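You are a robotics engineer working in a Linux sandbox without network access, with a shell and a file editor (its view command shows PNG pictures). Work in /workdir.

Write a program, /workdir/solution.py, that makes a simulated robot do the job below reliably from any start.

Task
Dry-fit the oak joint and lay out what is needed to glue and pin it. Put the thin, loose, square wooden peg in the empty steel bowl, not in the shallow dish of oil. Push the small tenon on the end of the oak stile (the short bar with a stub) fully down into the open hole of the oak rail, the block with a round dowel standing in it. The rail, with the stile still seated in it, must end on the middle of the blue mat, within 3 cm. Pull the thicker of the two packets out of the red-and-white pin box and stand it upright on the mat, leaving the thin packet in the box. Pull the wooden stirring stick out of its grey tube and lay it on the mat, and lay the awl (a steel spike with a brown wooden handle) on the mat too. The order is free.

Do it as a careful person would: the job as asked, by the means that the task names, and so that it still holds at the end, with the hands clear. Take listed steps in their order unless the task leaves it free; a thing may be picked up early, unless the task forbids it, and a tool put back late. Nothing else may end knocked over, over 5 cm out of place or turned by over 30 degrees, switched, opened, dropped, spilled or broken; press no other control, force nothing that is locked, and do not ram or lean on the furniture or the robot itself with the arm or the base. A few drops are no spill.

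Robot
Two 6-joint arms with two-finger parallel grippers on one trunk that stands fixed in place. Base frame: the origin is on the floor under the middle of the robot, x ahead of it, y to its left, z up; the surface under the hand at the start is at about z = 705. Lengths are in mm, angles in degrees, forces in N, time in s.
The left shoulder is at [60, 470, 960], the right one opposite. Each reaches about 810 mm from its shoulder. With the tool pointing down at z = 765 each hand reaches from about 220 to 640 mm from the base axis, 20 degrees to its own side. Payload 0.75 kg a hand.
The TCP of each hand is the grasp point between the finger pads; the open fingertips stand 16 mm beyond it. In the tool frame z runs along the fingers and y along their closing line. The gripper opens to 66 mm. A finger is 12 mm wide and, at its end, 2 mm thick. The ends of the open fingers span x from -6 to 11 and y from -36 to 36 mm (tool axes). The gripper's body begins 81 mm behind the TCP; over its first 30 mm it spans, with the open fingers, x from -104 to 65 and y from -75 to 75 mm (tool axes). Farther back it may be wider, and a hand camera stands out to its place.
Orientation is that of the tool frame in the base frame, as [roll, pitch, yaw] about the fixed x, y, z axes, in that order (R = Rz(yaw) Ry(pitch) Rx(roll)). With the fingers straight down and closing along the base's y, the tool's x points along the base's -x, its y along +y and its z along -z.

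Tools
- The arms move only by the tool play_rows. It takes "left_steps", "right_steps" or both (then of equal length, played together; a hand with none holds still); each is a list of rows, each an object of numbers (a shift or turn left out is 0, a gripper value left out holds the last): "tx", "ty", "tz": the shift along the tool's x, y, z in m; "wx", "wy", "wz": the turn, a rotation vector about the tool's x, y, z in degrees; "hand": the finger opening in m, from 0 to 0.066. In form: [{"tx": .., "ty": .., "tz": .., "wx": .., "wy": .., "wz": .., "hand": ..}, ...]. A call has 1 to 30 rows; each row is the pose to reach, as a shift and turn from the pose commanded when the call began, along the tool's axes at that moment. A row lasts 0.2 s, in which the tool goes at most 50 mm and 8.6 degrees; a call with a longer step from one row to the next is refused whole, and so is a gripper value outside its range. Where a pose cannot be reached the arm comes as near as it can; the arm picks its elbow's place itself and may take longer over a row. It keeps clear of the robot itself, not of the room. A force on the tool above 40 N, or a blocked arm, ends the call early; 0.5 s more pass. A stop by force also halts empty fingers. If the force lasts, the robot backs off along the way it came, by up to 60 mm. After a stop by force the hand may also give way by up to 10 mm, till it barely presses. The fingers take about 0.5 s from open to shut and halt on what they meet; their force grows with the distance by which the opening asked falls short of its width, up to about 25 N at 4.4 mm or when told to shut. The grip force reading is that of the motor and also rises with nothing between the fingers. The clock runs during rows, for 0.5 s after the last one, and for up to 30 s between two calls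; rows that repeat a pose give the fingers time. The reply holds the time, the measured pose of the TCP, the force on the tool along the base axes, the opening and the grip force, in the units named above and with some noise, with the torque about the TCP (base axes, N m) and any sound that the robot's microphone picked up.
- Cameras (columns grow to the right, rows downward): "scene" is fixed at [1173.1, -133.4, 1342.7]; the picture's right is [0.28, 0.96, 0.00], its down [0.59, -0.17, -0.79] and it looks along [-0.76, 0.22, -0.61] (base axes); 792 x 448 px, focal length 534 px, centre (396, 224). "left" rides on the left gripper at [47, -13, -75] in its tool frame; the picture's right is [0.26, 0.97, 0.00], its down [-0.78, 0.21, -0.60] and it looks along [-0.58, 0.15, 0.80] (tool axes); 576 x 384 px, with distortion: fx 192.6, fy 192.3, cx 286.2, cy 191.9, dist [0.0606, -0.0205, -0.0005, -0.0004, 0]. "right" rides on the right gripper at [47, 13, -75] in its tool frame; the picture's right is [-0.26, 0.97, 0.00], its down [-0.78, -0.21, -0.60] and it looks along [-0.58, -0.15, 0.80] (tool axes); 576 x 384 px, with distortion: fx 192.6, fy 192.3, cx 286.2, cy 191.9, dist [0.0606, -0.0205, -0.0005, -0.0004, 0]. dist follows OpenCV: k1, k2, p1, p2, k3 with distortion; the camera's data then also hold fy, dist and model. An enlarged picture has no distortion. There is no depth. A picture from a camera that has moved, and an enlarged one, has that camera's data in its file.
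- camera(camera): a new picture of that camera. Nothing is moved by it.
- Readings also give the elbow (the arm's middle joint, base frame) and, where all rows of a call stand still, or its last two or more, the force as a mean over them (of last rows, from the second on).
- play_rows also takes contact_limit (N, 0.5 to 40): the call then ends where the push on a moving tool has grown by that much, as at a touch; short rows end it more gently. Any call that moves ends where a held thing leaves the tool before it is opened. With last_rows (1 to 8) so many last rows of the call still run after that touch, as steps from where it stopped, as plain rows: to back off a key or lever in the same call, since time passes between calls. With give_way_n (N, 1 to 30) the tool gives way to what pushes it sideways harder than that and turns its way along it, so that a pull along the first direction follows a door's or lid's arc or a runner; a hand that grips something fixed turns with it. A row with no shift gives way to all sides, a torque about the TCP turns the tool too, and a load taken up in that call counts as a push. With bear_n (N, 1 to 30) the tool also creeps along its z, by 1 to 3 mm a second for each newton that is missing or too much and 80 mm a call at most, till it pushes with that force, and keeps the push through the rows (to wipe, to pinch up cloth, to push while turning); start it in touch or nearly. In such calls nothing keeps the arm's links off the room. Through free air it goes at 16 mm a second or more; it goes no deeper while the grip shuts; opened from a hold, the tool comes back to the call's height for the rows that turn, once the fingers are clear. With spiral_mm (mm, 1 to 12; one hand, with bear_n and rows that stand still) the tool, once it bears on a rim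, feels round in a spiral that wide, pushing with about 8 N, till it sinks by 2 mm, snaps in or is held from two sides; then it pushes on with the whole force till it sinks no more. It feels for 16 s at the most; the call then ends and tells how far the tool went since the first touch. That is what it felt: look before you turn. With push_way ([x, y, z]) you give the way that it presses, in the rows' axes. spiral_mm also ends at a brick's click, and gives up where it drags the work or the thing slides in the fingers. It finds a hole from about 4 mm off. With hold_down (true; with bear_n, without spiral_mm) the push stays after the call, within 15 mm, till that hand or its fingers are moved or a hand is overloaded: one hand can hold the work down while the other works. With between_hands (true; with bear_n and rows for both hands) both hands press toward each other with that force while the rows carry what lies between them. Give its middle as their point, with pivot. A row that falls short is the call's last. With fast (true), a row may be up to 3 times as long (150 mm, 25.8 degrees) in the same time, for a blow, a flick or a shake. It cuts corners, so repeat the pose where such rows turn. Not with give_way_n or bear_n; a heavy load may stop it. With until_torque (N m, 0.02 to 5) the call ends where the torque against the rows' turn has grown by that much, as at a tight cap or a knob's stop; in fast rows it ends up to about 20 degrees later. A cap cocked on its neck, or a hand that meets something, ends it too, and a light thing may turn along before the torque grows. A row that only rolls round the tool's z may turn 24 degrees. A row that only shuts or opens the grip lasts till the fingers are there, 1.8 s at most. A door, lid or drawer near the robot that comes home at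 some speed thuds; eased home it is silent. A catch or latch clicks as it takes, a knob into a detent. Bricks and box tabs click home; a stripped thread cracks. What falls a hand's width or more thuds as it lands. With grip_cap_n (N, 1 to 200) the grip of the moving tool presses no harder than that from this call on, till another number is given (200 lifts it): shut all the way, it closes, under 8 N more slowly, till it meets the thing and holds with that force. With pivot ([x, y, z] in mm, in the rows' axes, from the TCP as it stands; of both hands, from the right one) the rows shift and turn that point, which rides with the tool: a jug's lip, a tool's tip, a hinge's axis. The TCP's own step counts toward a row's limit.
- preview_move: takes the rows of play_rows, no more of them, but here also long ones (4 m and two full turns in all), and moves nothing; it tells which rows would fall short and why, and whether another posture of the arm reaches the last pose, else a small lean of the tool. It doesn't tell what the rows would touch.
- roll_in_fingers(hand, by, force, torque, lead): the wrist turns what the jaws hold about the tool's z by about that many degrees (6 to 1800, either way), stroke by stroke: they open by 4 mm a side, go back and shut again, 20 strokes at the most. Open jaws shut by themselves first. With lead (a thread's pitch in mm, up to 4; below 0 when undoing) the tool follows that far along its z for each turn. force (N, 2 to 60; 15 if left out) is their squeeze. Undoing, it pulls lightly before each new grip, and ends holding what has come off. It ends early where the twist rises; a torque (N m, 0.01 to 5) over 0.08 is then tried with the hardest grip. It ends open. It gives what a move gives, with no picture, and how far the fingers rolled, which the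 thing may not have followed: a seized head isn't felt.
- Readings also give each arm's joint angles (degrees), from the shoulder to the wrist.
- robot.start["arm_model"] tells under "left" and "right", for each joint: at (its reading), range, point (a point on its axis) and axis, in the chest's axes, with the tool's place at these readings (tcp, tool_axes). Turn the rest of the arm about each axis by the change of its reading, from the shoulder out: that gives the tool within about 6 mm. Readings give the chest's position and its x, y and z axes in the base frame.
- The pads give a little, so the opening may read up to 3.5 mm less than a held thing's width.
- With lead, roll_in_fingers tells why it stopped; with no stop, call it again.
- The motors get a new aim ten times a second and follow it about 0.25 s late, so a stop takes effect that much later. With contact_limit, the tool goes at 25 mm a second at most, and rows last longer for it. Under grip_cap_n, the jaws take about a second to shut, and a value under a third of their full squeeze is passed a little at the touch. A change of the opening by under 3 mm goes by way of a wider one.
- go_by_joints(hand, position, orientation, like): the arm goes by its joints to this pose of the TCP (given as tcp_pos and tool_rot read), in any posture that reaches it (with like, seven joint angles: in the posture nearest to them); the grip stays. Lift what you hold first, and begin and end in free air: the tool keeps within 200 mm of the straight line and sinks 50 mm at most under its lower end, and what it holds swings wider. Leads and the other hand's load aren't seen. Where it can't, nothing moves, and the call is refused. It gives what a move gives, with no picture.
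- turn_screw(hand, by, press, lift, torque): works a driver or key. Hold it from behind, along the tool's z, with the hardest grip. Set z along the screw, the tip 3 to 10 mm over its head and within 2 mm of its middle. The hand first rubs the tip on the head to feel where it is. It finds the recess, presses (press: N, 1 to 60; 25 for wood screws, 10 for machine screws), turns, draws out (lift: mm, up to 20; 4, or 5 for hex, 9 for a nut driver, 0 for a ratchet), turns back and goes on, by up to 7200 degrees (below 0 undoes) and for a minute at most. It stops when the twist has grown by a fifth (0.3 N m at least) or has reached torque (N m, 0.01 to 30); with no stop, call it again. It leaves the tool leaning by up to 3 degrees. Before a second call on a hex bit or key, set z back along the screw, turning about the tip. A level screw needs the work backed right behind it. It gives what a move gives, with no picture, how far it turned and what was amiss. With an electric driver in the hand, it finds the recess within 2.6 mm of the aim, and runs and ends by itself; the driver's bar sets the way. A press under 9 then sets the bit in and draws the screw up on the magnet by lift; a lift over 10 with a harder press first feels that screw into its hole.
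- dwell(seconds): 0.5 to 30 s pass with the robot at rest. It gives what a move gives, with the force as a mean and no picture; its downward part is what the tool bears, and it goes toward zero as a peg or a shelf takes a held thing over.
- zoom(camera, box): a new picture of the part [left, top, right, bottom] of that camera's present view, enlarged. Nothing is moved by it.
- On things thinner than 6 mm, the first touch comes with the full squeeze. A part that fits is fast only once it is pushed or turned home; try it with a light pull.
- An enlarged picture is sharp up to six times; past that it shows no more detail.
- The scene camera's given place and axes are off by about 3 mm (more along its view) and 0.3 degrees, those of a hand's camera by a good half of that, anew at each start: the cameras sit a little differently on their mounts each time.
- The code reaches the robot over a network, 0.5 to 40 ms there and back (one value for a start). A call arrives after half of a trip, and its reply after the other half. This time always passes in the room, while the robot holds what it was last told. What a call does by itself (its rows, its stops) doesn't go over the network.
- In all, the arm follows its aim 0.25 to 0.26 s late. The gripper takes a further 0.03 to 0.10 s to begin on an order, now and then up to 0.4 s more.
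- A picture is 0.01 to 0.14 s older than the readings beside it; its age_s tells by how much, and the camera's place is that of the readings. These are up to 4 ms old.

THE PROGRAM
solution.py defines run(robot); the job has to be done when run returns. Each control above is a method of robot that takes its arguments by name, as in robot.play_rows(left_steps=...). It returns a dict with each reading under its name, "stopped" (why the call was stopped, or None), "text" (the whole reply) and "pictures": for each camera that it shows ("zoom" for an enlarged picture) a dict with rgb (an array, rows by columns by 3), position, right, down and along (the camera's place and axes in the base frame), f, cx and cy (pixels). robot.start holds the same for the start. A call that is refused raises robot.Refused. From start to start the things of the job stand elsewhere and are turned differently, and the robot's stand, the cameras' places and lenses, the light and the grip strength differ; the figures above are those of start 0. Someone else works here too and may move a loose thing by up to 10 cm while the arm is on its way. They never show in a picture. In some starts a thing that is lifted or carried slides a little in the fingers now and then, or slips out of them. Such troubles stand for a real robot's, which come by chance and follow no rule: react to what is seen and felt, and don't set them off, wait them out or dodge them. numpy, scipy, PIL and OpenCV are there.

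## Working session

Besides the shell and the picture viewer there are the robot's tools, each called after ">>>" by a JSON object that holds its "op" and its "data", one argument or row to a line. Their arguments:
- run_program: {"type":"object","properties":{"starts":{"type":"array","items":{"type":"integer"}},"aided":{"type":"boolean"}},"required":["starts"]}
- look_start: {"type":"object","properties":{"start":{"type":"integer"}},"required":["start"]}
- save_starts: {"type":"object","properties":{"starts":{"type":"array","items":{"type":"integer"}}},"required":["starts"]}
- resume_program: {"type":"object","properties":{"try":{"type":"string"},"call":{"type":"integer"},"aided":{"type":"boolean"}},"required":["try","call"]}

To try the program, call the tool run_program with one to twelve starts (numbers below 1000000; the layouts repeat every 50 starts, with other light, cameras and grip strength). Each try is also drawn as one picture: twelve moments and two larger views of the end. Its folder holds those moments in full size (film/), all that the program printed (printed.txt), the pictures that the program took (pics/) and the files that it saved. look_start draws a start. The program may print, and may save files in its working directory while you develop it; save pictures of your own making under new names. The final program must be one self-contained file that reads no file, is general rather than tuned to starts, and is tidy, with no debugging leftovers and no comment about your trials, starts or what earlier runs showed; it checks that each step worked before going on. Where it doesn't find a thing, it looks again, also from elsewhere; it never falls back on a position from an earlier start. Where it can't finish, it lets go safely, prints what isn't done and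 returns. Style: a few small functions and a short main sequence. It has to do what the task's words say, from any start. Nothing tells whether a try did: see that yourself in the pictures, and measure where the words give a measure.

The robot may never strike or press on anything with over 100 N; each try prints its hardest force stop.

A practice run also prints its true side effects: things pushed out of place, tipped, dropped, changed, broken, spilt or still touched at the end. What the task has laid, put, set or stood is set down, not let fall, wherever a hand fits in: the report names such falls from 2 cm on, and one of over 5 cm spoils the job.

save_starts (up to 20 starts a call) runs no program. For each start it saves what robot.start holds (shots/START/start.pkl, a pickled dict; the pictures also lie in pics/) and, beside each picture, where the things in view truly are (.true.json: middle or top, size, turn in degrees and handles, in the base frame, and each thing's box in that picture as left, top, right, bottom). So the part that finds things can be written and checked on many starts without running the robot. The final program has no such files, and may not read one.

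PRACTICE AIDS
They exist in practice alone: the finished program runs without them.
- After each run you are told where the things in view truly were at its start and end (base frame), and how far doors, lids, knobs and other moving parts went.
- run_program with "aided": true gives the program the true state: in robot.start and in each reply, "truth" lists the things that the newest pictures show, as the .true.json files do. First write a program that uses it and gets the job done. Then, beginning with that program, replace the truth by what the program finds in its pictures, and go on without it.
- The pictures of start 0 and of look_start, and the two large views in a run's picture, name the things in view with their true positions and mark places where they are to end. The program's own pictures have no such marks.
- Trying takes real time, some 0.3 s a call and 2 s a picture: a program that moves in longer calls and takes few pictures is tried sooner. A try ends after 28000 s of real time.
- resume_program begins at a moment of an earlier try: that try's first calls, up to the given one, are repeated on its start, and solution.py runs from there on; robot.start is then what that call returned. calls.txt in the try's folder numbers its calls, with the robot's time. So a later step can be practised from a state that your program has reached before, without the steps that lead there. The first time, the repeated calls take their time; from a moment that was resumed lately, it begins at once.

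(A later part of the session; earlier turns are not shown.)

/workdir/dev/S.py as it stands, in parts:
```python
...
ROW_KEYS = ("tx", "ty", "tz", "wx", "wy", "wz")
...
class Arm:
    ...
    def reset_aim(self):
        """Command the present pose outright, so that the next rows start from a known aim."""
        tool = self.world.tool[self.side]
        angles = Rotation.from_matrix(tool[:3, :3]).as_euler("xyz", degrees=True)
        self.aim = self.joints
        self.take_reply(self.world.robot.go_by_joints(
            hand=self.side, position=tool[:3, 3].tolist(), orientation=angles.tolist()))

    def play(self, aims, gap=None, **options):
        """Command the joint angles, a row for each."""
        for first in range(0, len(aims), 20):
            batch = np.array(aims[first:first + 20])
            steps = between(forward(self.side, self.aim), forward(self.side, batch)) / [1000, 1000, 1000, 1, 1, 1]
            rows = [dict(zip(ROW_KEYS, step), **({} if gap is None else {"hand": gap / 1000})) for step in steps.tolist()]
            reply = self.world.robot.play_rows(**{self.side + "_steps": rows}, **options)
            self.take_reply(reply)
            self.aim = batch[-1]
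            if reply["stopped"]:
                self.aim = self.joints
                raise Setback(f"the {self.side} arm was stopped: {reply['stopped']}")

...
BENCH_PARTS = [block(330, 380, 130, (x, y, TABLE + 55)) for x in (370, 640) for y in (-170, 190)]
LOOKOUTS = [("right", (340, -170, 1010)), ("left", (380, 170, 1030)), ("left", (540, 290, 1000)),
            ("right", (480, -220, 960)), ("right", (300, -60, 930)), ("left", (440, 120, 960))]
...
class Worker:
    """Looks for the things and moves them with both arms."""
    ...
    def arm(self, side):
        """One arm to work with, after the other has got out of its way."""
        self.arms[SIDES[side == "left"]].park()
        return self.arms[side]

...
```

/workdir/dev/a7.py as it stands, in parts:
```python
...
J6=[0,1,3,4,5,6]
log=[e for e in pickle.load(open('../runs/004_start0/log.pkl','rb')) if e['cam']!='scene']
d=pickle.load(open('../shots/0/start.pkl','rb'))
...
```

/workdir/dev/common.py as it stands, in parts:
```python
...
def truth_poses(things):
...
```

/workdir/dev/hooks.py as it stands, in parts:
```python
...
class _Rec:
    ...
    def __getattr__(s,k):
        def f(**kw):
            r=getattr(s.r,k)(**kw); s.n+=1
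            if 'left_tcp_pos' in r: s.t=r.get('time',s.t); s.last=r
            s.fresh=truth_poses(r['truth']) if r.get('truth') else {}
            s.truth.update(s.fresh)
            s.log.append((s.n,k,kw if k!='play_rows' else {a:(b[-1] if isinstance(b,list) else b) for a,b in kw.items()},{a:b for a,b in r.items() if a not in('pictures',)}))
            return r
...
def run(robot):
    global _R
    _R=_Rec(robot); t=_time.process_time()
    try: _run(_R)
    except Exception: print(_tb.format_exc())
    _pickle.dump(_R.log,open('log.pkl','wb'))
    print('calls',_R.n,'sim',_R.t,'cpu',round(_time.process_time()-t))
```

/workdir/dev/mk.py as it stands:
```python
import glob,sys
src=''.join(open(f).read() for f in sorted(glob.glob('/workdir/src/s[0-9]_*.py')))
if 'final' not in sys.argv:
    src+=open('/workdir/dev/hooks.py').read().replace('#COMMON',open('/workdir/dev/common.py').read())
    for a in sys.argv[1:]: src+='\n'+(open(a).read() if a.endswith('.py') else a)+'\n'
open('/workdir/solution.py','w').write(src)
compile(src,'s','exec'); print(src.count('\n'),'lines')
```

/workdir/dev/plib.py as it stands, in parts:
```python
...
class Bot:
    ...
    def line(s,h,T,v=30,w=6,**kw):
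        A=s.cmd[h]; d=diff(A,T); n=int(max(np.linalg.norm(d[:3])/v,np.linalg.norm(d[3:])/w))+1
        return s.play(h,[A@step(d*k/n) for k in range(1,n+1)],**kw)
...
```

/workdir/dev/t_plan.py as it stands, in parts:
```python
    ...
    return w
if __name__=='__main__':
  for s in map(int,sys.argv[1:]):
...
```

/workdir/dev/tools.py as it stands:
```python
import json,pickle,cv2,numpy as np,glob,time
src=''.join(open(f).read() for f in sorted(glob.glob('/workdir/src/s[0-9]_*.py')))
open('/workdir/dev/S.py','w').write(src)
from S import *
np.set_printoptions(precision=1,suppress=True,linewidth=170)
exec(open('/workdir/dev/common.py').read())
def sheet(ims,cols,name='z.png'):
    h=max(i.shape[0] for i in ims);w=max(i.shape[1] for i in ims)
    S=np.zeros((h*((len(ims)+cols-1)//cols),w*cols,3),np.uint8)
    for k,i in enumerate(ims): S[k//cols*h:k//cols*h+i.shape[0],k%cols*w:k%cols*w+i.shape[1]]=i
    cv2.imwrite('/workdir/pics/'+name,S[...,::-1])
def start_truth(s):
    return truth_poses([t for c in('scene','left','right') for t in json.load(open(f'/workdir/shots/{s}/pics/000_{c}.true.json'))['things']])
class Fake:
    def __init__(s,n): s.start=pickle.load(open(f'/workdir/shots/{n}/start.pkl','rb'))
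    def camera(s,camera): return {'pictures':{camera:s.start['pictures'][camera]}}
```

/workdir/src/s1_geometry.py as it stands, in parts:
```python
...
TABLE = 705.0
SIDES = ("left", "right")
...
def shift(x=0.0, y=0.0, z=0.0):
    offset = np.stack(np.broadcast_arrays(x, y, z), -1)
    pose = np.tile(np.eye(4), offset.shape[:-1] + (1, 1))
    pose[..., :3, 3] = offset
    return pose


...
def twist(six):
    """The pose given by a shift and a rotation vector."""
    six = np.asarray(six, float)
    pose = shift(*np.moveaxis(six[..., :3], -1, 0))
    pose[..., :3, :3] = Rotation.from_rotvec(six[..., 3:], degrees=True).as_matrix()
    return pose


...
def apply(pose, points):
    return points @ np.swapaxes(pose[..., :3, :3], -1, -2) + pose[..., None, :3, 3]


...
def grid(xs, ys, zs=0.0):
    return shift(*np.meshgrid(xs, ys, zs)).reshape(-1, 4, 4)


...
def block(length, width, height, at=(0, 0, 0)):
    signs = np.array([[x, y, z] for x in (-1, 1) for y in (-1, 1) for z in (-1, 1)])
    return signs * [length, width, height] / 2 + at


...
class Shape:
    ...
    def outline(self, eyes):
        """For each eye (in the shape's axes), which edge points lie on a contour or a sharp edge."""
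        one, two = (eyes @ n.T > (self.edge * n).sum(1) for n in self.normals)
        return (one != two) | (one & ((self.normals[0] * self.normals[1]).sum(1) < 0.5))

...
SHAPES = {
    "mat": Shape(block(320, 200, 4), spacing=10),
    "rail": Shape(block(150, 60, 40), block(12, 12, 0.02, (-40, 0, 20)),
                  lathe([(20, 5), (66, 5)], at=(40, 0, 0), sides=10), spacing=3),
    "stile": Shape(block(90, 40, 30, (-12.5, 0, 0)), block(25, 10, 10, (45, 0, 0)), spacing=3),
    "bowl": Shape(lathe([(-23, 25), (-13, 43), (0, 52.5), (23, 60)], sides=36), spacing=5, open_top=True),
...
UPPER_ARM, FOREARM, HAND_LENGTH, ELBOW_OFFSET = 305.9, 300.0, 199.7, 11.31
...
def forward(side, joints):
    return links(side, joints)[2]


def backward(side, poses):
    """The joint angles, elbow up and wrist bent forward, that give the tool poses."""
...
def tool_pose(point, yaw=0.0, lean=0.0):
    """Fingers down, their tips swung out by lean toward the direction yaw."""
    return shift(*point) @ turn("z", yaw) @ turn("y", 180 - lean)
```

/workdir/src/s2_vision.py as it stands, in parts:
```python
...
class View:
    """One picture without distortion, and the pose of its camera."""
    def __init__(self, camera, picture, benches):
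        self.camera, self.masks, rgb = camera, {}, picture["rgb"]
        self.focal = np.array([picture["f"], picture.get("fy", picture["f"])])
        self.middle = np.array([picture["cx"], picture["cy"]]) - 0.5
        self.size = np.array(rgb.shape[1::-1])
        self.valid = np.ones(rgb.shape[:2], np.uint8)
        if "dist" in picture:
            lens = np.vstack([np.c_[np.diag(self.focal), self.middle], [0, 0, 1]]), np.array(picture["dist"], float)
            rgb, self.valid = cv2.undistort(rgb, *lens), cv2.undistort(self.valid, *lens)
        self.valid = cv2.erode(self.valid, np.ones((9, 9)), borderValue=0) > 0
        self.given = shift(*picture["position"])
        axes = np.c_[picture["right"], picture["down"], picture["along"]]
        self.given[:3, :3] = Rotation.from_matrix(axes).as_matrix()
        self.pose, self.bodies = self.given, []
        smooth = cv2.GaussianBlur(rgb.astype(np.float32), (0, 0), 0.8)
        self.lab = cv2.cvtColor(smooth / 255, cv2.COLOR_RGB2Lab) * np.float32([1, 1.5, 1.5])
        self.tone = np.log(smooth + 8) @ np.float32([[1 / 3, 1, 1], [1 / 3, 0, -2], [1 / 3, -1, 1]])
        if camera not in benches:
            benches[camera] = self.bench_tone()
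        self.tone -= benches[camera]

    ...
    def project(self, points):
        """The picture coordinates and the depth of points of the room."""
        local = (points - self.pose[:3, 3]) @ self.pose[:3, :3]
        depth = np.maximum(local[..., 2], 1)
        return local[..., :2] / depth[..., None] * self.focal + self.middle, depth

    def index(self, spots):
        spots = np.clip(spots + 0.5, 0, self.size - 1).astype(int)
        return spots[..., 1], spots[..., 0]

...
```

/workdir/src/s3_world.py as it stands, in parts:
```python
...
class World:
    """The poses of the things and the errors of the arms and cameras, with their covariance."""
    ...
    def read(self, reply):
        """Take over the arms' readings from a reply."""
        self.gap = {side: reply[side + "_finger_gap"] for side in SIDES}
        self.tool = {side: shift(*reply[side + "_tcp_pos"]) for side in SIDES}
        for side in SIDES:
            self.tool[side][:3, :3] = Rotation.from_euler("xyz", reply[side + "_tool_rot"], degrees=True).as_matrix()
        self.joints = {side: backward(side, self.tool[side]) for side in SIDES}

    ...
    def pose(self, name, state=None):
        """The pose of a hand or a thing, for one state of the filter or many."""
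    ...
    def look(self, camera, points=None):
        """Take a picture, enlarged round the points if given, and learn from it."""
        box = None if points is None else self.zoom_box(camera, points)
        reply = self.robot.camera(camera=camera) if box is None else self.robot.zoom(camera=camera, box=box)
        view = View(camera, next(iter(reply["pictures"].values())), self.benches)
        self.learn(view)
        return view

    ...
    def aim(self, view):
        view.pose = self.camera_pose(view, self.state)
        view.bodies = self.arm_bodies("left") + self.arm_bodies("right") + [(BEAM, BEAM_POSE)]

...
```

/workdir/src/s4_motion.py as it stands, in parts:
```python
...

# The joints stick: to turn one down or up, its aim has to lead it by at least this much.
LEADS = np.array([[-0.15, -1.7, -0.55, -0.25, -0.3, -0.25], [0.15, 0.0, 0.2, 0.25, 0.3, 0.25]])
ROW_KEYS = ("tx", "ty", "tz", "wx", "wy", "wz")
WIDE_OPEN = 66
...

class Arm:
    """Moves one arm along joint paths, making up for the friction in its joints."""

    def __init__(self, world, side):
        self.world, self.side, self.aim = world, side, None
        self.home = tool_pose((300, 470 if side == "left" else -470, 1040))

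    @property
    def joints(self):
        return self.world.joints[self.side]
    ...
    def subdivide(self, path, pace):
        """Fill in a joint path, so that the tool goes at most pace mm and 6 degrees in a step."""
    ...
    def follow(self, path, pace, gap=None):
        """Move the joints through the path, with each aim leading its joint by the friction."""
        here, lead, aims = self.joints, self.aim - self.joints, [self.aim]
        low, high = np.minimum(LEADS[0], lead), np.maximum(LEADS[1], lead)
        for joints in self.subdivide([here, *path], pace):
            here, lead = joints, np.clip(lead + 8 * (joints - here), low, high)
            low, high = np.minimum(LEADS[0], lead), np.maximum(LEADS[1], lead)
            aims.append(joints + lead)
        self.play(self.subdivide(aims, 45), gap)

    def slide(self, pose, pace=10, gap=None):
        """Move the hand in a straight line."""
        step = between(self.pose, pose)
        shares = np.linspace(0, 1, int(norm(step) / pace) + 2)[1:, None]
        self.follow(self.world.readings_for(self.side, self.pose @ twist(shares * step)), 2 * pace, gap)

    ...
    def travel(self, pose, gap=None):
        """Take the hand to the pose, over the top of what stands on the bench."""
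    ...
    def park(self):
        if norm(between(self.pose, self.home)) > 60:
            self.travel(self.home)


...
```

```bash
cd /workdir; cut -c1-330 runs/006_start0/printed.txt | head -125
```

```text
[3 6s]     travel left miss [-0.3  0.4 -0.1] [-0.3  0.2 -0. ] at [ 299.7  470.4 1039.9] lead [ 0.2 -1.5  0.  -0.1 -0.1  0.1] F [12.2, -1.6, 5.5] 
[4 9s]     travel right miss [-0.5  0.6 -0.7] [0.  0.1 0.3] at [ 299.5 -469.4 1039.3] lead [-0.3 -1.5 -0.1 -0.1 -0.1 -0.1] F [12.5, 1.1, 6.5] 
[5 9s] look scene f1172 0.1s 
[6 9s] look scene f1322 0.1s 
[7 9s] look scene f989 0.1s 
[8 9s] look scene f934 0.1s 
[8 9s]   best mat 0.94 [ 579.6 -162.9  707. ] 90 1.4s [-0.4 -2.9  0. ]
[8 9s]   best rail 0.81 [ 287.1 -105.4  725. ] 91 2.1s [-1.9 -3.4  0. ]
[8 9s]   best stile 0.12 [ 286.2 -148.2  777. ] 55 0.2s [-35.8  81.8  57. ]
[8 9s]   best stile 0.78 [ 320.  -233.8  720. ] 0 2.2s [-2.  -3.8  0. ]
[8 9s]   best bowl 0.76 [354.3  61.8 728. ] 2 0.7s [-0.7 -3.2  0. ]
[8 9s]   best box 0.72 [589.9  97.3 742.5] -1 2.1s [-0.1 -2.7  0.5]
[8 9s]   best packet 0.58 [576.2 111.7 752. ] 1 1.1s [-1.8 -2.3  0. ]
[8 9s]   best thin packet 0.64 [610.4  72.  762.9] 0 1.0s [ 0.4 -3.  -0.1]
[8 9s]   best tube 0.84 [419.6 236.5 760. ] 2 0.9s [-0.4 -3.5  0. ]
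[8 9s]   best stick 0.69 [429.9 239.9 806.2] 171 0.9s [-5.1 -0.1 -1.8]
[8 9s]   best awl 0.53 [569.7  68.6 724.8] -6 1.6s [-141.3 -194.4   -0.2]
[8 9s]   best peg 0.74 [ 277.1 -133.5  750. ] -176 0.8s [-0.9 -2.5  0. ]
[9 32s]     travel right miss [-0.8  0.3  0.2] [-0.2 -0.1 -0.1] at [ 339.2 -169.7 1010.2] lead [ 0.  -0.1 -0.4  0.  -0.6  0. ] F [-9.5, -11.3, -4.0] 
[10 32s] look right f193 1.8s mat:0.92/0.75[-0.8 -2.4  0. ] rail:0.77/0.83[-1.6 -2.5  0.1] stile:0.76/1.00[-0.9 -2.8 -0. ] bowl:0.79/0.84[-0.4 -2.6 -0.1] tube:0.73/0.30[-1.4 -2.   0. ] peg:0.71/0.96[-1.6 -2.3  0. ]
[11 32s] look right f396 1.0s mat:0.96/0.43[-0.8 -2.5  0. ] rail:0.79/0.77[-1.6 -2.6  0.2] stile:0.85/1.00[-0.9 -3.  -0. ] bowl:0.86/0.50[-0.6 -2.6 -0.2] peg:0.96/0.78[-1.8 -2.3 -0. ]
[12 38s]     travel right miss [-2.3 -0.6 -0.4] [0.  0.  0.1] at [ 297.7 -470.6 1039.6] lead [ 0.1 -1.2 -0.2 -0.3  0.3  0.1] F [13.1, 0.8, 3.1] 
[13 42s]     travel left miss [-0.5 -0.7 -2.2] [ 0.4 -0.2 -0. ] at [ 379.5  169.3 1027.8] lead [ 0.1 -0.3 -0.5 -0.1  0.1  0.1] F [-11.9, 12.7, -6.0] 
[14 42s] look left f193 1.7s mat:0.81/0.49[-0.7 -2.4  0.1] bowl:0.89/0.78[-0.8 -2.5 -0.2] box:0.56/0.75[-0.9 -2.   0.5] packe:0.56/0.71[-1.1 -1.9  0. ] thin :0.32/0.63[-1.3 -1.5 -0.1] tube:0.73/0.95[-1.5 -1.9  0. ] stick:0.28/0.80[-5.2  0.1 -1.7] awl:0.20/0.43[-138.  -200.7   -0.3]
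[15 42s] look left f395 1.0s bowl:0.96/0.74[-0.9 -2.4 -0.2] box:0.78/0.47[-0.9 -1.9  0.4] packe:0.78/0.48[-1.  -2.   0.1] thin :0.68/0.31[-1.2 -1.6 -0. ] tube:0.75/0.96[-1.3 -2.1  0.1] stick:0.30/0.79[-5.2  0.1 -1.7] awl:0.13/0.39[-138.  -200.7   -0.3]
[15 42s] GRIP peg right [ 273.4 -133.4  761.2] lean 20 toward -176 x -176 q [51.3 38.2 97.4 14.2 59.8 35.5] site [ 2.7  0.  11.2] 0.2s
[16 49s]     travel left miss [ 0.4 -2.1  1. ] [-0.3  0.1 -0.3] at [ 300.4  467.9 1041. ] lead [-0.4 -1.7  0.4 -0.  -0.4 -0.3] F [11.5, -1.0, 4.5] 
[17 53s]     travel right miss [-0.2 -0.7  0.9] [-0.1  0.1  0.1] at [ 292.1 -132.9  813.7] lead [ 0.2  0.2  0.   0.4 -0.3 -0.3] F [2.8, 2.1, 5.5] 
[18 53s] look right f193 1.0s rail:0.82/0.60[-1.6 -2.2  0.2] stile:0.70/0.51[-1.  -2.6 -0. ] peg:0.79/1.00[-1.8 -1.9 -0. ]
[19 53s] look right f395 1.0s rail:0.89/0.56[-1.4 -2.3  0.2] stile:0.82/0.38[-0.7 -2.7 -0. ] peg:0.91/1.00[-1.7 -1.8 -0. ]
[19 53s]   track peg True 0.93/1.00 [ 276.3 -132.8  750. ] [-1.7 -1.8 -0. ]  0.2s
[20 57s]     slide right miss [-1.6 -1.7 -2.2] [-0.4 -0.6 -0.1] at [ 282.3 -134.1  787. ] lead [ 0.2 -0.2  0.2  0.3 -0.7 -0.2] F [0.5, -1.0, 5.3] 
[23 59s]     settle right miss [-0.5 -0.2  0.1] [-0.1 -0.  -0.1] at [ 283.3 -132.5  789.3] lead [-0.3 -2.5  0.2  0.5 -0.4 -0.6] F [11.2, 13.1, -7.7] 
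[24 59s] look right f393 1.0s rail:0.86/0.52[-1.5 -2.3  0.3] stile:0.72/0.23[-0.7 -2.7 -0.1] peg:0.85/1.00[-1.7 -1.9 -0.1]
[24 59s]   track peg True 0.84/1.00 [ 276.3 -132.9  749.9] [-1.7 -1.9 -0.1]  0.2s
[25 62s]     fingers 28 -> 27.9
[32 67s]     settle right miss [-0.2 -0.8 -0.5] [-0.1 -0.4 -0.2] at [ 283.7 -133.2  788.7] lead [-0.  -2.5 -0.5  0.2  0.   0.2] F [-1.4, -1.5, -8.8] 
[33 68s]     slide right miss [0.6 0.2 1.6] [-0.2 -0.1 -0.2] at [ 274.2 -132.9  762.7] lead [ 0.2  0.   0.5  0.4 -0.9 -0.6] F [5.2, 2.6, 11.5] 
[40 73s]     settle right miss [0.6 0.7 1.5] [ 0.2 -0.  -0. ] at [ 274.2 -132.4  762.7] lead [ 0.2  1.2  0.4  0.2 -1.1 -0.4] F [3.3, -0.8, 23.0] 
[41 75s]     fingers 0 -> 8.9
[42 76s]     slide right miss [-3.4 -1.7 -5.9] [-1.  -0.7  0.2] at [ 271.1 -134.7  806.8] lead [-0.  -2.6 -0.5 -0.1  0.   0.3] F [0.4, -0.6, -9.8] 
[43 76s] look right f317 1.0s rail:0.63/0.39[-1.5 -9.3  0.3] stile:0.68/0.27[-0.8 -2.8 -0.1] peg:0.52/0.32[-0.8 -1.9 -0.4]
[44 76s] look scene f3192 1.4s rail:0.45/0.74[-1.4 -9.3  0.3] stile:0.76/0.15[-0.7 -2.7 -0.1]
[44 76s]   track peg True 0.68/0.31 [ 274.3 -134.9  794.5] [-0.7 -1.9 -1.5] inhand [  3.   -0.2  12.3 177.2  -0.4  31.7] 0.4s
[44 76s] PLACE peg True [354.3  62.8 719. ] 105 hand [353.7  65.7 731.3] lean 20 toward 105 x 105 0.0s
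[46 85s]     travel right miss [-1.1 -2.8 -2.7] [-0.5  0.5  0.3] at [352.6  62.9 783.6] lead [ 0.2  0.1 -0.4  0.2 -0.4  0.2] F [2.2, 3.5, 5.3] 
[47 85s] look right f334 1.0s bowl:0.97/0.33[-0.6 -2.1 -0.3] peg:0.72/0.30[-0.1 -0.7 -0.2]
[48 85s] look scene f3192 1.3s rail:0.25/0.19[-1.3 -9.1  0.3] bowl:0.73/0.86[-0.4 -1.9 -0.3] peg:0.38/0.75[ 0.1 -1.6  0.9]
[48 85s]   track peg True 0.52/1.02 [353.1  58.4 772.9] [ 0.1 -1.6  0.9] inhand [   3.3   -0.4   12.  -177.1   -0.1  -32. ] 0.4s
[49 85s] look right f260 0.9s bowl:0.97/0.49[-0.4 -1.9 -0.3] peg:0.79/0.30[ 1.2 -1.6  2. ]
[49 85s]   track bowl True 0.97/0.50 [355.1  64.5 728. ] [ 0.1 -0.5 -0. ]  0.2s
[50 90s]     slide right miss [-1.5 -2.  -5.5] [-0.3  0.3 -0. ] at [353.   65.6 737.4] lead [ 0.2 -0.2 -1.1  0.2 -0.1 -0.1] F [-11.9, -19.7, 6.1] 
[56 95s]     settle right miss [ 1.  -0.4  0.6] [0.1 0.1 0. ] at [355.5  67.2 743.6] lead [ 0.2 -3.2 -0.5 -0.  -0.5  0.2] F [0.9, 1.2, -7.0] 
[57 96s]     slide right miss [0.6 0.2 0.1] [ 0.2 -0.2  0. ] at [355.2  67.8 730.1] lead [ 0.2  0.1 -0.7  0.2 -0.1 -0.1] F [-10.7, -19.1, 9.4] 
[58 98s]     fingers 28 -> 28.2
[59 99s]     slide right miss [ -2.6  -4.  -15.3] [-1.1  1.4 -0. ] at [357.7  46.1 766.6] lead [-0.2 -3.3  0.6  0.3 -0.2 -0.3] F [13.9, 20.8, -9.1] 
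[60 100s]     fingers 66 -> 65.8
[61 100s] look right f395 1.0s bowl:0.25/0.31[10.1  7.5 -0. ] peg:0.15/1.00[8.  6.4 2. ]
[61 100s]   track peg True 0.80/1.00 [347.2  56.9 717.6] [ 0.2 -1.1  0.6]  0.2s
[61 100s] GRIP rail right [ 287.7 -101.1  731.8] lean 10 toward 90 x -90 q [ 56.8  36.6 106.8   8.9  29.  -44.8] site [3.  0.  6.5] 0.5s
[63 112s]     travel right miss [-0.8 -0.2 -1.7] [ 0.2 -0.1  0.3] at [ 287.  -110.9  784.2] lead [ 0.2 -0.2  0.3  0.  -0.4  0.2] F [2.2, 2.8, 6.0] 
[64 112s] look right f193 1.0s rail:0.71/0.86[-1.2 -8.9  0.4] bowl:0.34/0.93[10.1  7.5  0. ] peg:0.36/0.28[-0.2 -1.1  0. ]
[65 112s] look right f182 1.0s rail:0.71/0.87[-1.  -8.8  0.4] bowl:0.33/0.94[10.1  7.6  0. ] peg:0.44/0.25[-0.3 -1.2 -0.2]
[65 112s]   track rail True 0.86/0.92 [288.2 -97.6 725.7] [-0.8 -2.6  0.7]  0.2s
[66 115s]     slide right miss [-0.2 -0.8 -2.5] [ 0.1 -0.1  0.4] at [ 288.1 -101.4  764.1] lead [ 0.2 -0.3 -0.6 -0.4 -0.1  0.8] F [-6.1, -9.8, 5.9] 
[71 118s]     settle right miss [-0.9 -0.1  0.3] [-0.1  0.1 -0.3] at [ 287.5 -100.7  767. ] lead [ 0.1 -1.4 -0.2  0.3  0.5 -0.1] F [4.7, 7.9, -3.7] 
[72 118s] look right f182 1.0s rail:0.83/0.86[-0.8 -2.7  0.7] bowl:0.32/0.61[10.1  7.6  0. ]
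[72 118s]   track rail True 0.83/0.86 [288.2 -97.7 725.7] [-0.8 -2.7  0.7]  0.2s
[73 121s]     fingers 66 -> 65.8
[76 123s]     settle right miss [-0.  -0.3 -0.2] [ 0.2 -0.2 -0. ] at [ 288.4 -101.   766.5] lead [ 0.2 -0.9  0.3  0.2 -0.6  0.3] F [4.6, 5.3, 2.0] 
[77 125s]     slide right miss [-0.3  0.9 -0.7] [0.  0.1 0.4] at [287.9 -93.8 731.5] lead [ 0.1 -0.2 -0.5  0.  -0.5  0.2] F [-5.5, -9.7, 6.3] 
[82 129s]     settle right miss [0.6 0.6 0. ] [ 0.1  0.1 -0.2] at [288.8 -94.1 732.2] lead [-0.1 -2.4 -0.2  0.3 -0.4 -0.2] F [3.1, 5.2, -9.2] 
[83 130s]     fingers 0 -> 59.7
[84 132s]     slide right miss [-2.5 -3.3 -5.7] [ 0.6 -0.9  0.1] at [286.3 -96.9 776.9] lead [-0.1 -3.  -0.8 -0.2  0.1  0.4] F [-0.3, -1.1, -12.8] 
[85 132s] look right f182 1.0s rail:0.84/0.72[-0.8 -1.7 -0.1] bowl:0.15/0.30[10.1  7.6  0. ]
[86 132s] look scene f2628 1.3s rail:0.79/0.84[-1.3 -2.  -0.2] stile:0.89/0.31[-0.7 -2.3 -0.1] bowl:0.25/0.31[10.1  7.5  0. ]
[86 132s]   track rail True 0.78/1.54 [ 285.7 -100.   770.8] [-1.3 -2.  -0.2] inhand [  3.5  -0.    7.    0.4 169.9   0.6] 0.5s
[86 132s] PLACE rail True [ 579.4 -162.   729. ] 30 hand [ 582.4 -160.2  736. ] lean 10 toward 32 x -150 0.0s
[87 140s]     travel right miss [-2.4 -6.  -7. ] [-0.3 -1.  -0.2] at [ 580.  -166.3  784. ] lead [ 0.1 -0.  -1.  -0.1  0.   0.4] F [3.5, 2.3, 2.9] 
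[88 140s] look right f182 1.0s mat:0.90/0.20[-0.4 -1.9  0.1] rail:0.83/0.72[-0.4 -0.6  1.9]
[89 140s] look scene f1425 1.3s mat:0.98/0.57[-0.3 -1.8  0.1] rail:0.87/0.58[ 0.1 -1.3  1.5] bowl:0.22/0.57[10.3  7.5 -0. ] box:0.70/0.17[-0.4 -1.4  0.5] awl:0.47/0.22[-137.5 -200.2   -0.3] peg:0.53/0.80[-0.5 -1.6  0.2]
[89 140s]   track rail True 0.83/1.29 [ 577.1 -169.3  775.5] [ 0.1 -1.3  1.5] inhand [  3.6   0.1   7.    0.4 169.9   0.6] 0.4s
[90 140s] look right f182 1.0s mat:0.91/0.21[-0.3 -1.8  0.1] rail:0.84/0.72[ 1.  -1.3  2.4]
[90 140s]   track mat True 0.91/0.19 [ 581.8 -161.3  708.2] [ 1.8 -1.3  1.2]  0.2s
[91 145s]     slide right miss [-2.6 -0.4 -6. ] [-0.1 -0.6 -0.1] at [ 582.6 -159.7  742. ] lead [ 0.  -0.6 -1.   0.4 -0.3  0.1] F [-22.3, -14.9, 3.9] 
[97 150s]     settle right miss [-0.6 -0.5  0.6] [-0.  -0.1 -0.1] at [ 584.6 -159.8  748.6] lead [ 0.2 -3.9 -0.   0.3 -0.4 -0.1] F [23.4, 13.9, -12.6] 
[98 151s]     slide right miss [-1.7  0.8  1.9] [ 0.1 -0.1  0.2] at [ 583.5 -158.5  736.9] lead [ 0.   0.4 -1.   0.2 -0.4 -0.1] F [-19.4, -12.0, 12.8] 
[99 152s]     fingers 66 -> 66.0
[100 154s]     slide right miss [ -4.7  -2.5 -16.5] [ 0.  -1.6  0.1] at [ 570.  -166.   767.4] lead [-0.2 -3.2  0.1  0.   0.4 -0.1] F [23.3, 14.4, -9.3] 
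[101 155s]     fingers 66 -> 66.0
[102 155s] look right f182 1.0s mat:0.70/0.27[ 1.4 -1.   0.9] rail:0.75/0.91[ 0.6 -1.8  1.3]
[102 155s]   track rail True 0.87/0.89 [ 579.6 -160.8  730.3] [ 0.6 -1.8  1.3]  0.2s
[102 155s] GRIP packet left [542.3 112.4 792. ] lean 30 toward 0 x 180 q [ 42.8  48.2  72.  -31.   41.6  63.9] site [-35.4   0.   40. ] 1.4s
[104 164s]     travel right miss [-2.6  1.4  7.8] [-0.4  1.7  0.1] at [ 297.4 -468.6 1047.8] lead [-0.8 -1.5  0.3  0.2  0.2 -0.3] F [13.1, 0.7, 3.2] 
[106 170s]     travel left miss [-2.8  0.8 -3.9] [ 0.  -0.3 -0.1] at [511.9 113.1 835.7] lead [ 0.1  0.  -0.5 -0.3  0.1  0.1] F [1.4, -0.4, 5.5] 
[107 170s] look left f193 1.0s mat:0.86/0.25[ 1.4 -1.   0.8] rail:0.81/0.27[ 0.6 -2.   1.2] box:0.57/0.57[-0.  -1.6  0.5] packe:0.75/0.64[-0.2 -1.4  0. ] thin :0.56/0.63[-0.4 -1.1 -0. ] awl:0.15/0.32[-137.2 -200.2   -0.3]
[108 170s] look left f377 1.0s mat:0.83/0.19[ 1.2 -1.3  0.8] box:0.63/0.57[ 0.3 -1.7  0.4] packe:0.81/0.64[-0.  -1.3  0.1] thin :0.72/0.59[-0.3 -1.3  0.1] awl:0.24/0.30[-137.2 -200.2   -0.3]
[108 170s]   track packet True 0.83/0.64 [578.  112.7 752.1] [-0.  -1.3  0.1]  0.2s
[109 174s]     slide left miss [-2.2  1.7 -4.4] [ 0.2 -0.4 -0.1] at [522.8 114.3 817.9] lead [-0.2 -0.1 -1.1 -0.3 -0.1  0.1] F [-13.3, 10.5, 3.3] 
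[110 174s]     settle left miss [ 1.   0.2 -0. ] [ 0.3 -0.  -0.1] at [526.  112.8 822.3] lead [-0.2 -1.5 -0.6 -0.2 -0.2 -0.2] F [-7.3, 7.1, -1.6] 
[111 174s] look left f342 1.0s mat:0.85/0.19[ 1.3 -1.2  0.8] box:0.74/0.47[ 0.1 -1.8  0.4] packe:0.87/0.64[-0.  -1.2  0.1] thin :0.63/0.59[-0.2 -1.3  0.1] awl:0.23/0.27[-137.2 -200.2   -0.3]
[111 174s]   track packet True 0.85/0.64 [578.  112.8 752.1] [-0.  -1.2  0.1]  0.2s
[112 177s]     fingers 62 -> 61.9
[116 180s]     settle left miss [0.2 0.2 0.1] [ 0.3 -0.1  0.2] at [525.2 112.9 822.4] lead [ 0.1 -2.5 -0.6 -0.4 -0.   0.2] F [-1.2, 2.2, -5.2] 
[117 182s]     slide left miss [-0.4  1.6 -4.3] [ 0.4 -0.2 -0.6] at [542.1 114.3 787.8] lead [-0.1 -0.4 -0.6 -0.1 -0.3  0.1] F [-14.7, 11.3, 5.4] 
[122 186s]     settle left miss [0.4 0.9 0.1] [ 0.2 -0.3  0.4] at [542.9 113.6 792.2] lead [ 0.3 -3.2 -0.3 -0.9 -0.1  0.7] F [1.7, 0.5, -9.1] 
[123 191s]     fingers 0 -> 46.4
[124 194s]     slide left miss [ -5.7   1.9 -14.3] [ 1.  -1.4 -0.3] at [537.  114.6 879.3] lead [-0.1 -3.8 -1.5  0.1  0.2 -0.6] F [2.4, -2.1, -14.6] 
[125 194s] look left f302 0.9s mat:0.21/0.21[ 1.3 -1.2  0.8] box:0.19/0.38[  7.1  -1.8 -82.6] packe:0.57/1.00[ 1.  -0.1  0.6] thin :0.21/0.51[  4.8  -0.3 -80.9] awl:0.05/0.32[-137.2 -200.2   -0.3]
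[126 194s] look scene f2046 1.2s bowl:0.27/1.00[10.5  7.5 -0.1] box:0.16/0.38[  7.   -1.8 -83.6] packe:0.53/0.94[ 0.2 -0.8  0.2] thin :0.17/0.49[  4.8  -0.3 -80.9] tube:0.86/0.78[-0.5 -1.4  0.1] peg:0.54/0.84[-0.4 -1.8  0.1]
[126 194s]   track packet True 0.60/1.93 [571.2 114.2 838.2] [ 0.2 -0.8  0.2] inhand [-35.8   0.7  40.8  -0.2 150.2   0. ] 0.4s
[126 194s] PLACE packet True [539.9 -63.  752. ] -60 hand [522.7 -31.6 792.8] lean 30 toward -60 x 120 0.1s
the left arm was stopped: stopped in row 4 (left hand): the force on the tool passed its limit at 40 N (the readings are from after the stop); the commanded pose is now the measured one
calls 127 sim 198.1 cpu 60
```

View /workdir/runs/006_start0/film.png

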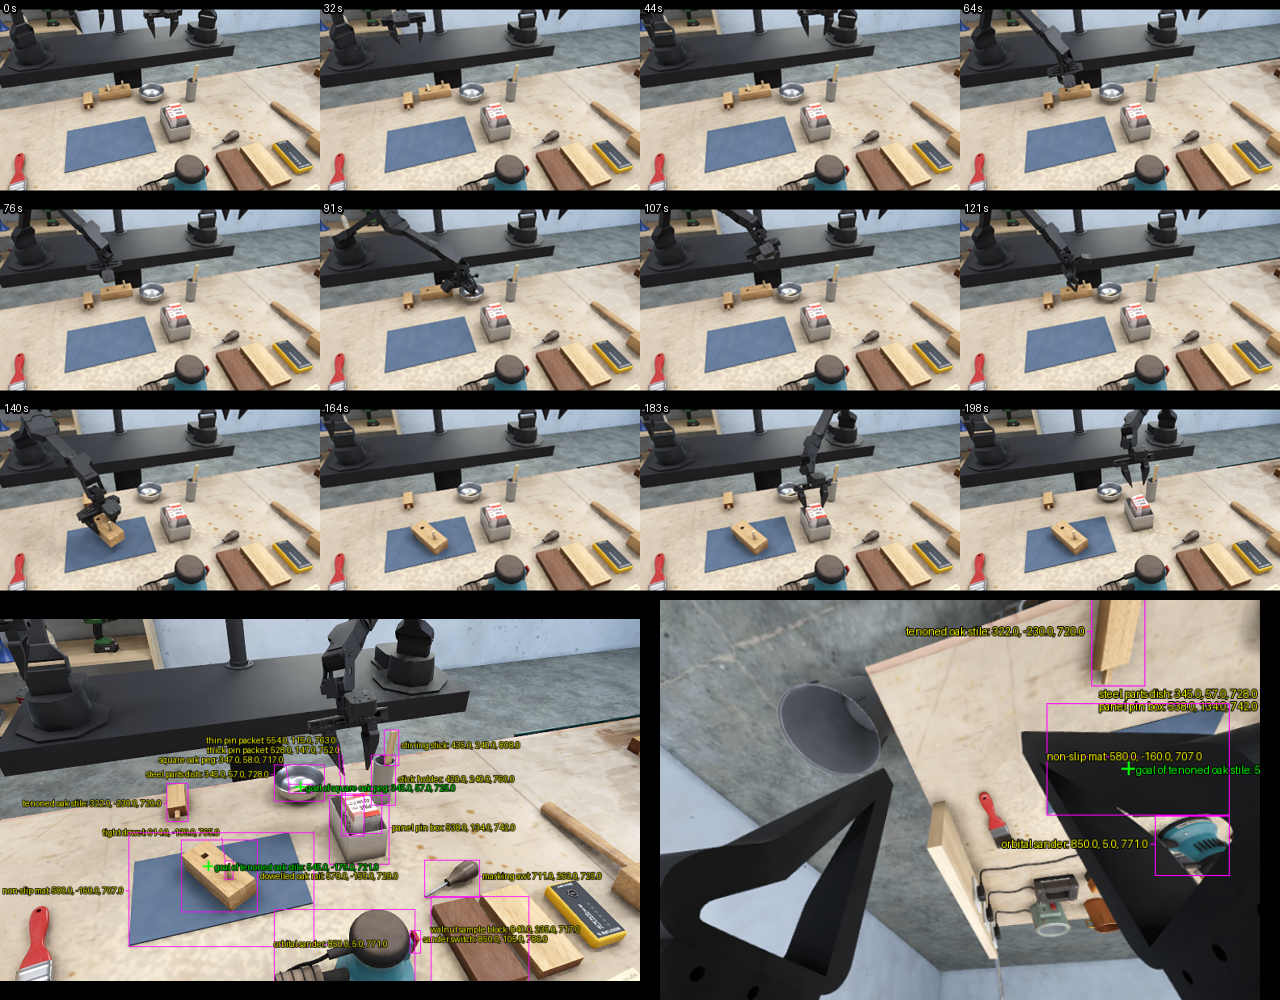

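```bash
cd /workdir/dev; cat > fr.py <<'E'
from tools import *
import sys
def data(run):
    L=pickle.load(open(f'/workdir/runs/{run}/log.pkl','rb')); cmd={}; prev={}; out=[]
    for n,k,kw,r in L:
        if 'left_tcp_pos' not in r: continue
        T={}
        for s in SIDES:
            T[s]=shift(*r[s+'_tcp_pos']); T[s][:3,:3]=Rotation.from_euler('xyz',r[s+'_tool_rot'],degrees=True).as_matrix()
        if k=='go_by_joints':
            s=kw['hand']; cmd[s]=shift(*kw['position']); cmd[s][:3,:3]=Rotation.from_euler('xyz',kw['orientation'],degrees=True).as_matrix()
        if k=='play_rows':
            s='left' if 'left_steps' in kw else 'right'; row=kw[s+'_steps']; old=cmd[s]
            cmd[s]=old@twist(np.array([row[a] for a in ROW_KEYS])*[1000,1000,1000,1,1,1])
            if r['stopped']: cmd[s]=T[s]; continue
            q=backward(s,T[s]); out.append((s,q,backward(s,cmd[s])-q,q-backward(s,prev[s]),r[s+'_finger_gap'],n))
        prev=T
    return out
def load(q):
    u,f,h=np.cos(np.radians(q[1]+11.31-90)),np.cos(np.radians(q[1]+q[2]-90)),0
    T=forward('right',np.r_[0,q[1:]]); h=T[0,2]
    return u,f,h
if __name__=='__main__':
    D=[d for r in sys.argv[1:] for d in data(r)]
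    import matplotlib; matplotlib.use('Agg'); import matplotlib.pyplot as plt
    fig,ax=plt.subplots(2,3,figsize=(14,7)); ax=ax.ravel()
    for j in range(6):
        for s,q,lead,dq,gap,n in D:
            u,f,h=load(q); x={1:306*u+300*f*.7+100*h*.5,2:300*f+120*h}.get(j,n)
            if abs(dq[j])>.15: ax[j].plot(x,lead[j],'o' if s=='right' else '^',c='r' if dq[j]>0 else 'b',ms=4,mfc='none' if abs(dq[j])>15 else None)
        ax[j].grid(); ax[j].set_title(str(j))
    plt.tight_layout(); plt.savefig('/workdir/pics/z.png',dpi=85)
E
python3 fr.py 006_start0 || echo nomatplotlib
```

```text
nomatplotlibTraceback (most recent call last):
  File "/workdir/dev/fr.py", line 25, in <module>
    import matplotlib; matplotlib.use('Agg'); import matplotlib.pyplot as plt
    ^^^^^^^^^^^^^^^^^
ModuleNotFoundError: No module named 'matplotlib'
```

```bash
cd /workdir/dev; cat >> tools.py <<'E'
def plot(pts,title='',size=(440,300)):
    """pts: (x,y,colour)"""
    im=np.full((size[1],size[0],3),255,np.uint8); P=np.array([p[:2] for p in pts]); lo,hi=P.min(0),P.max(0); lo,hi=lo-.05*(hi-lo),hi+.05*(hi-lo)
    f=lambda x,y:(int(35+(x-lo[0])/(hi[0]-lo[0])*(size[0]-40)),int(size[1]-18-(y-lo[1])/(hi[1]-lo[1])*(size[1]-25)))
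    for a in(0,1):
        st=10**np.floor(np.log10((hi-lo)[a]/3)); st*=1 if (hi-lo)[a]/st<8 else 2 if (hi-lo)[a]/st<16 else 5
        for v in np.arange(np.ceil(lo[a]/st),hi[a]/st)*st:
            p,q=(f(v,lo[1]),f(v,hi[1])) if a==0 else (f(lo[0],v),f(hi[0],v)); cv2.line(im,p,q,(215,215,215)); cv2.putText(im,f'{v:.4g}',(p[0]-10,p[1]+13) if a==0 else (1,p[1]+4),0,.36,(0,0,0))
    for x,y,c in pts: cv2.circle(im,f(x,y),2,c,-1)
    cv2.putText(im,title,(45,14),0,.5,(0,120,0)); return im
E
python3 - <<'E'
s=open('fr.py').read()
s=s[:s.index("    import matplotlib")]+'''    ims=[]
    for j in range(6):
        pts=[]
        for s,q,lead,dq,gap,n in D:
            u,f,h=load(q); x={1:306*u+300*f*.7+100*h*.5,2:300*f+120*h}.get(j,n)
            if abs(dq[j])>.15: pts.append((x,lead[j],((255,0,0) if dq[j]>0 else (0,0,255)) if abs(dq[j])<8 else ((255,170,0) if dq[j]>0 else (0,200,255))))
        ims.append(plot(pts,str(j)))
    sheet(ims,3)
'''
open('fr.py','w').write(s)
E
python3 fr.py 006_start0
```

```text
(no output)
```

View /workdir/pics/z.png

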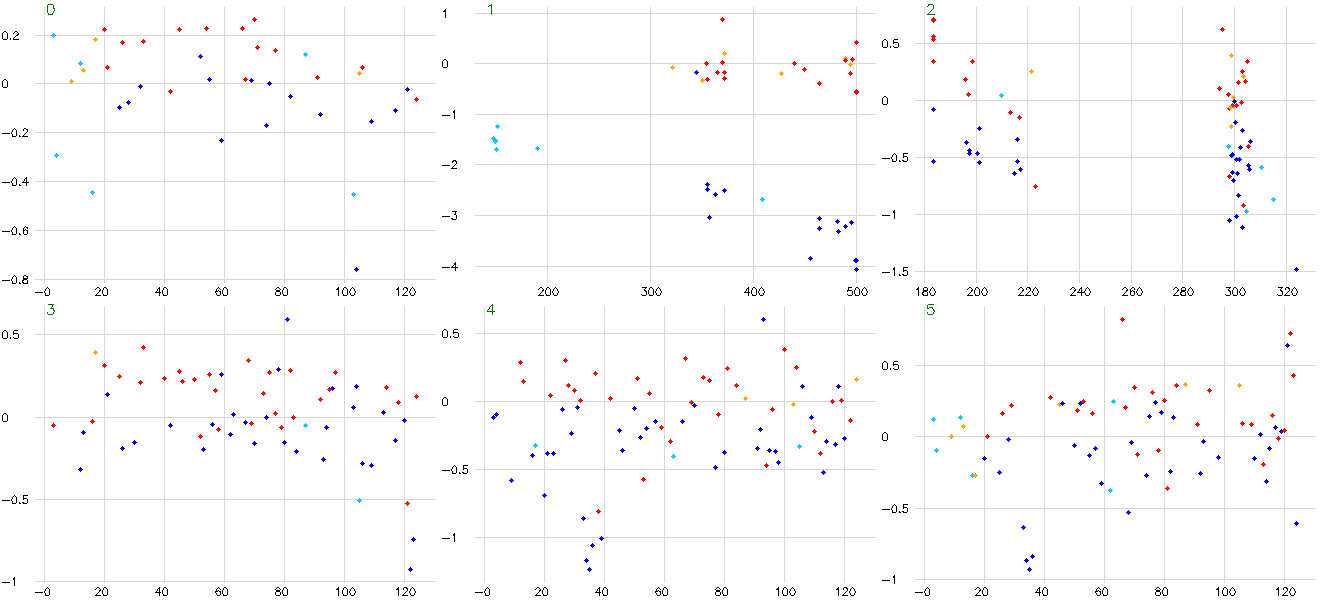

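```bash
cd /workdir/dev; cat >> tools.py <<'E'
def load_pic(run,n):
    f=glob.glob(f'/workdir/runs/{run}/pics/{n:03d}_*.png')[0]; d=json.load(open(f[:-4]+'.json')); d['rgb']=cv2.imread(f)[...,::-1].copy(); return d
E
ls ../runs/006_start0/pics | tr '\n' ' ' | cut -c1-400; cat ../runs/006_start0/pics/008_*.json; echo; cat > c4.py <<'E'
from tools import *
T=start_truth(0)['awl']; ims=[]
for run,n in (('006_start0',8),('006_start0',107),('004_start0',56),('004_start0',74),('004_start0',66),('004_start0',68),('004_start0',70),('004_start0',73)):
    p=load_pic(run,n); v=View('x',p,{'x':0})
    c,d=v.project(T[:3,3]); r=int(85*v.focal[0]/d)
    if not(0<c[0]<v.size[0] and 0<c[1]<v.size[1]): continue
    im=(np.clip(cv2.cvtColor(v.lab/np.float32([1,1.5,1.5]),cv2.COLOR_Lab2RGB),0,1)*255).astype(np.uint8)
    k=200/r; M=np.array([[k,0,200-k*c[0]],[0,k,200-k*c[1]]]); im=cv2.warpAffine(im,M,(400,400),flags=cv2.INTER_CUBIC)
    sh=SHAPES['awl']; P=apply(T,sh.edge[sh.outline(apply(inv(T),v.pose[None,:3,3]))[0]])
    for u in v.project(P)[0]: cv2.circle(im,tuple(np.round(M@np.r_[u,1]).astype(int)),1,(0,255,0),-1)
    cv2.putText(im,f'{run} {n} {k:.1f}',(5,15),0,.5,(255,0,0)); ims.append(im)
sheet(ims,3)
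E
python3 c4.py
```

```text
000_left.json 000_left.png 000_right.json 000_right.png 000_scene.json 000_scene.png 006_zoom.json 006_zoom.png 007_zoom.json 007_zoom.png 008_zoom.json 008_zoom.png 009_zoom.json 009_zoom.png 012_right.json 012_right.png 013_zoom.json 013_zoom.png 017_left.json 017_left.png 018_zoom.json 018_zoom.png 023_right.json 023_right.png 024_zoom.json 024_zoom.png 030_zoom.json 030_zoom.png 052_zoom.json 
{"position": [1173.1, -133.4, 1342.7], "right": [0.2774, 0.9608, 0.0], "down": [0.5888, -0.17, -0.7902], "along": [-0.7592, 0.2192, -0.6129], "f": 989.1, "cx": 651.5, "cy": 33.3, "age_s": 0.018}
```

View /workdir/pics/z.png

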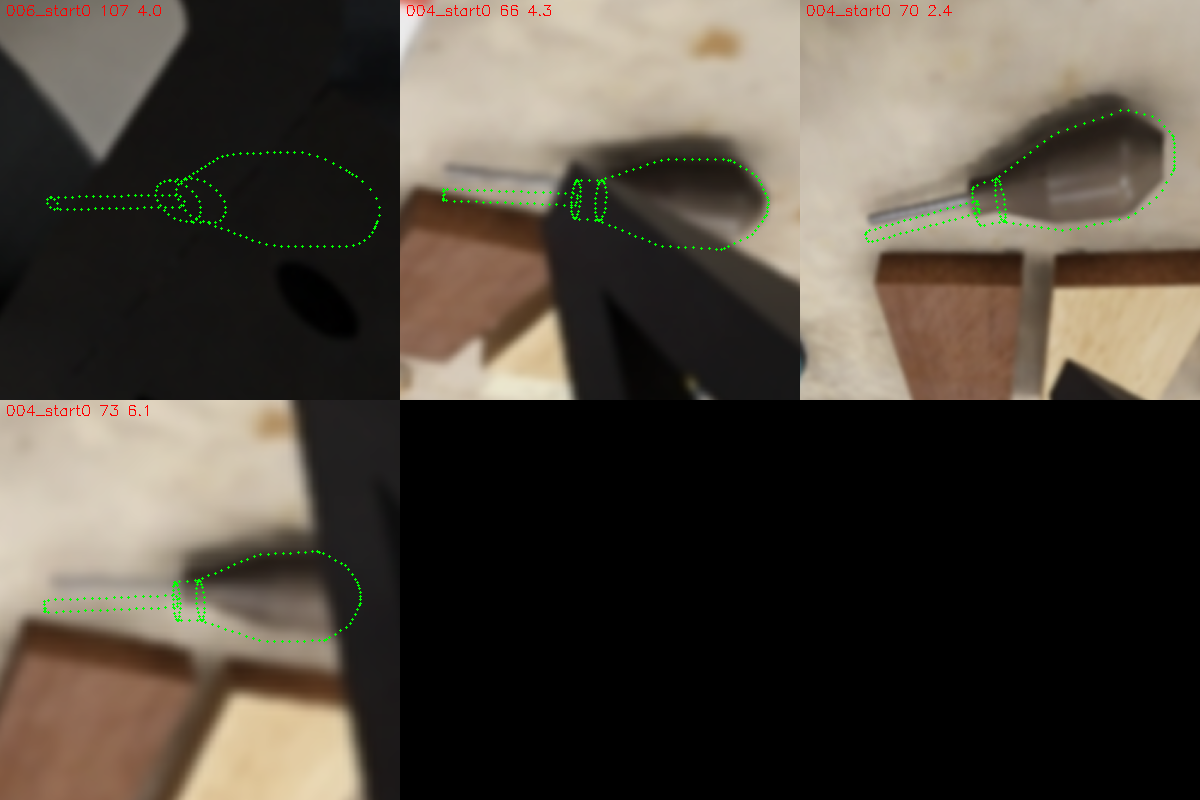

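```bash
cd /workdir/dev; python3 - <<'E'
s=open('hooks.py').read()
s=s.replace("{a:b for a,b in r.items() if a not in('pictures',)}))","{a:b if a!='pictures' else {c:dict(p,rgb=cv2.imencode('.png',p['rgb'])[1]) for c,p in b.items()} for a,b in r.items()}))")
s=s.replace("_pickle.dump(_R.log,open('log.pkl','wb'))","_pickle.dump(_R.log,open('log.pkl','wb')); _pickle.dump(robot.start,open('start.pkl','wb'))")
open('hooks.py','w').write(s)
s=open('../src/s4_motion.py').read()
s=s.replace('''# The joints stick: to turn one down or up, its aim has to lead it by at least this much.
LEADS = np.array([[-0.15, -1.7, -0.55, -0.25, -0.3, -0.25], [0.15, 0.0, 0.2, 0.25, 0.3, 0.25]])
''','')
s=s.replace('''class Arm:
''','''def leads(joints):
    """The joints stick, the more the farther the arm reaches: by how much an aim has to lead each, down and up."""
    upper, fore, hand = np.sin(np.radians(np.cumsum(joints[[1, 2, 4]]) + [ELBOW_OFFSET, 0, 0]))
    lift = -0.55 - 1.55 * upper - 1.05 * fore - 0.25 * hand
    return np.array([[-0.15, lift, -0.1 - 0.7 * fore - 0.25 * hand, -0.2, -0.3, -0.2], [0.15, -0.15, 0.15, 0.2, 0.1, 0.2]])


class Arm:
''')
s=s.replace('''        low, high = np.minimum(LEADS[0], lead), np.maximum(LEADS[1], lead)
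        for joints in self.subdivide([here, *path], pace):
            here, lead = joints, np.clip(lead + 8 * (joints - here), low, high)
            low, high = np.minimum(LEADS[0], lead), np.maximum(LEADS[1], lead)
''','''        for joints in self.subdivide([here, *path], pace):
            (low, high), fading = leads(joints), np.exp(-abs(joints - here) / 10)
            low, high = low + np.minimum(lead - low, 0) * fading, high + np.maximum(lead - high, 0) * fading
            here, lead = joints, np.clip(lead + 8 * (joints - here), low, high)
''')
open('../src/s4_motion.py','w').write(s)
E
cat > g1.py <<'E'
def _run(robot):
    World.learn=lambda s,v:(s.aim(v),setattr(v,'support',{}))
    k=Worker(robot); w=k.world; T=truth_poses(robot.start['truth']); k.park()
    for part in BENCH_PARTS: w.look('scene',part)
    T.update(_R.truth)
    for n in('awl','stick','packet'):
        if n in T: w.look('scene',apply(T[n],SHAPES[n].corners*1.3))
    for side,point in LOOKOUTS[:3]:
        a=k.arm(side); a.travel(tool_pose(point),WIDE_OPEN); w.look(side); w.look(side, block(200, 300, 1, (point[0] + 60, point[1], TABLE)))
    for side,ps in(('left',[(600,300,900),(420,420,900)]),('right',[(560,-230,880),(330,-330,860)])):
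        a=k.arm(side)
        for p,lean in zip(ps,(35,0)):
            P=tool_pose(p,-20 if side=='left' else 20,lean); a.travel(P)
            for d in((0,0,25),(0,0,0),(25,0,0),(0,0,0)): a.slide(shift(*d)@P)
E
python3 mk.py g1.py
```

```text
1306 lines
```

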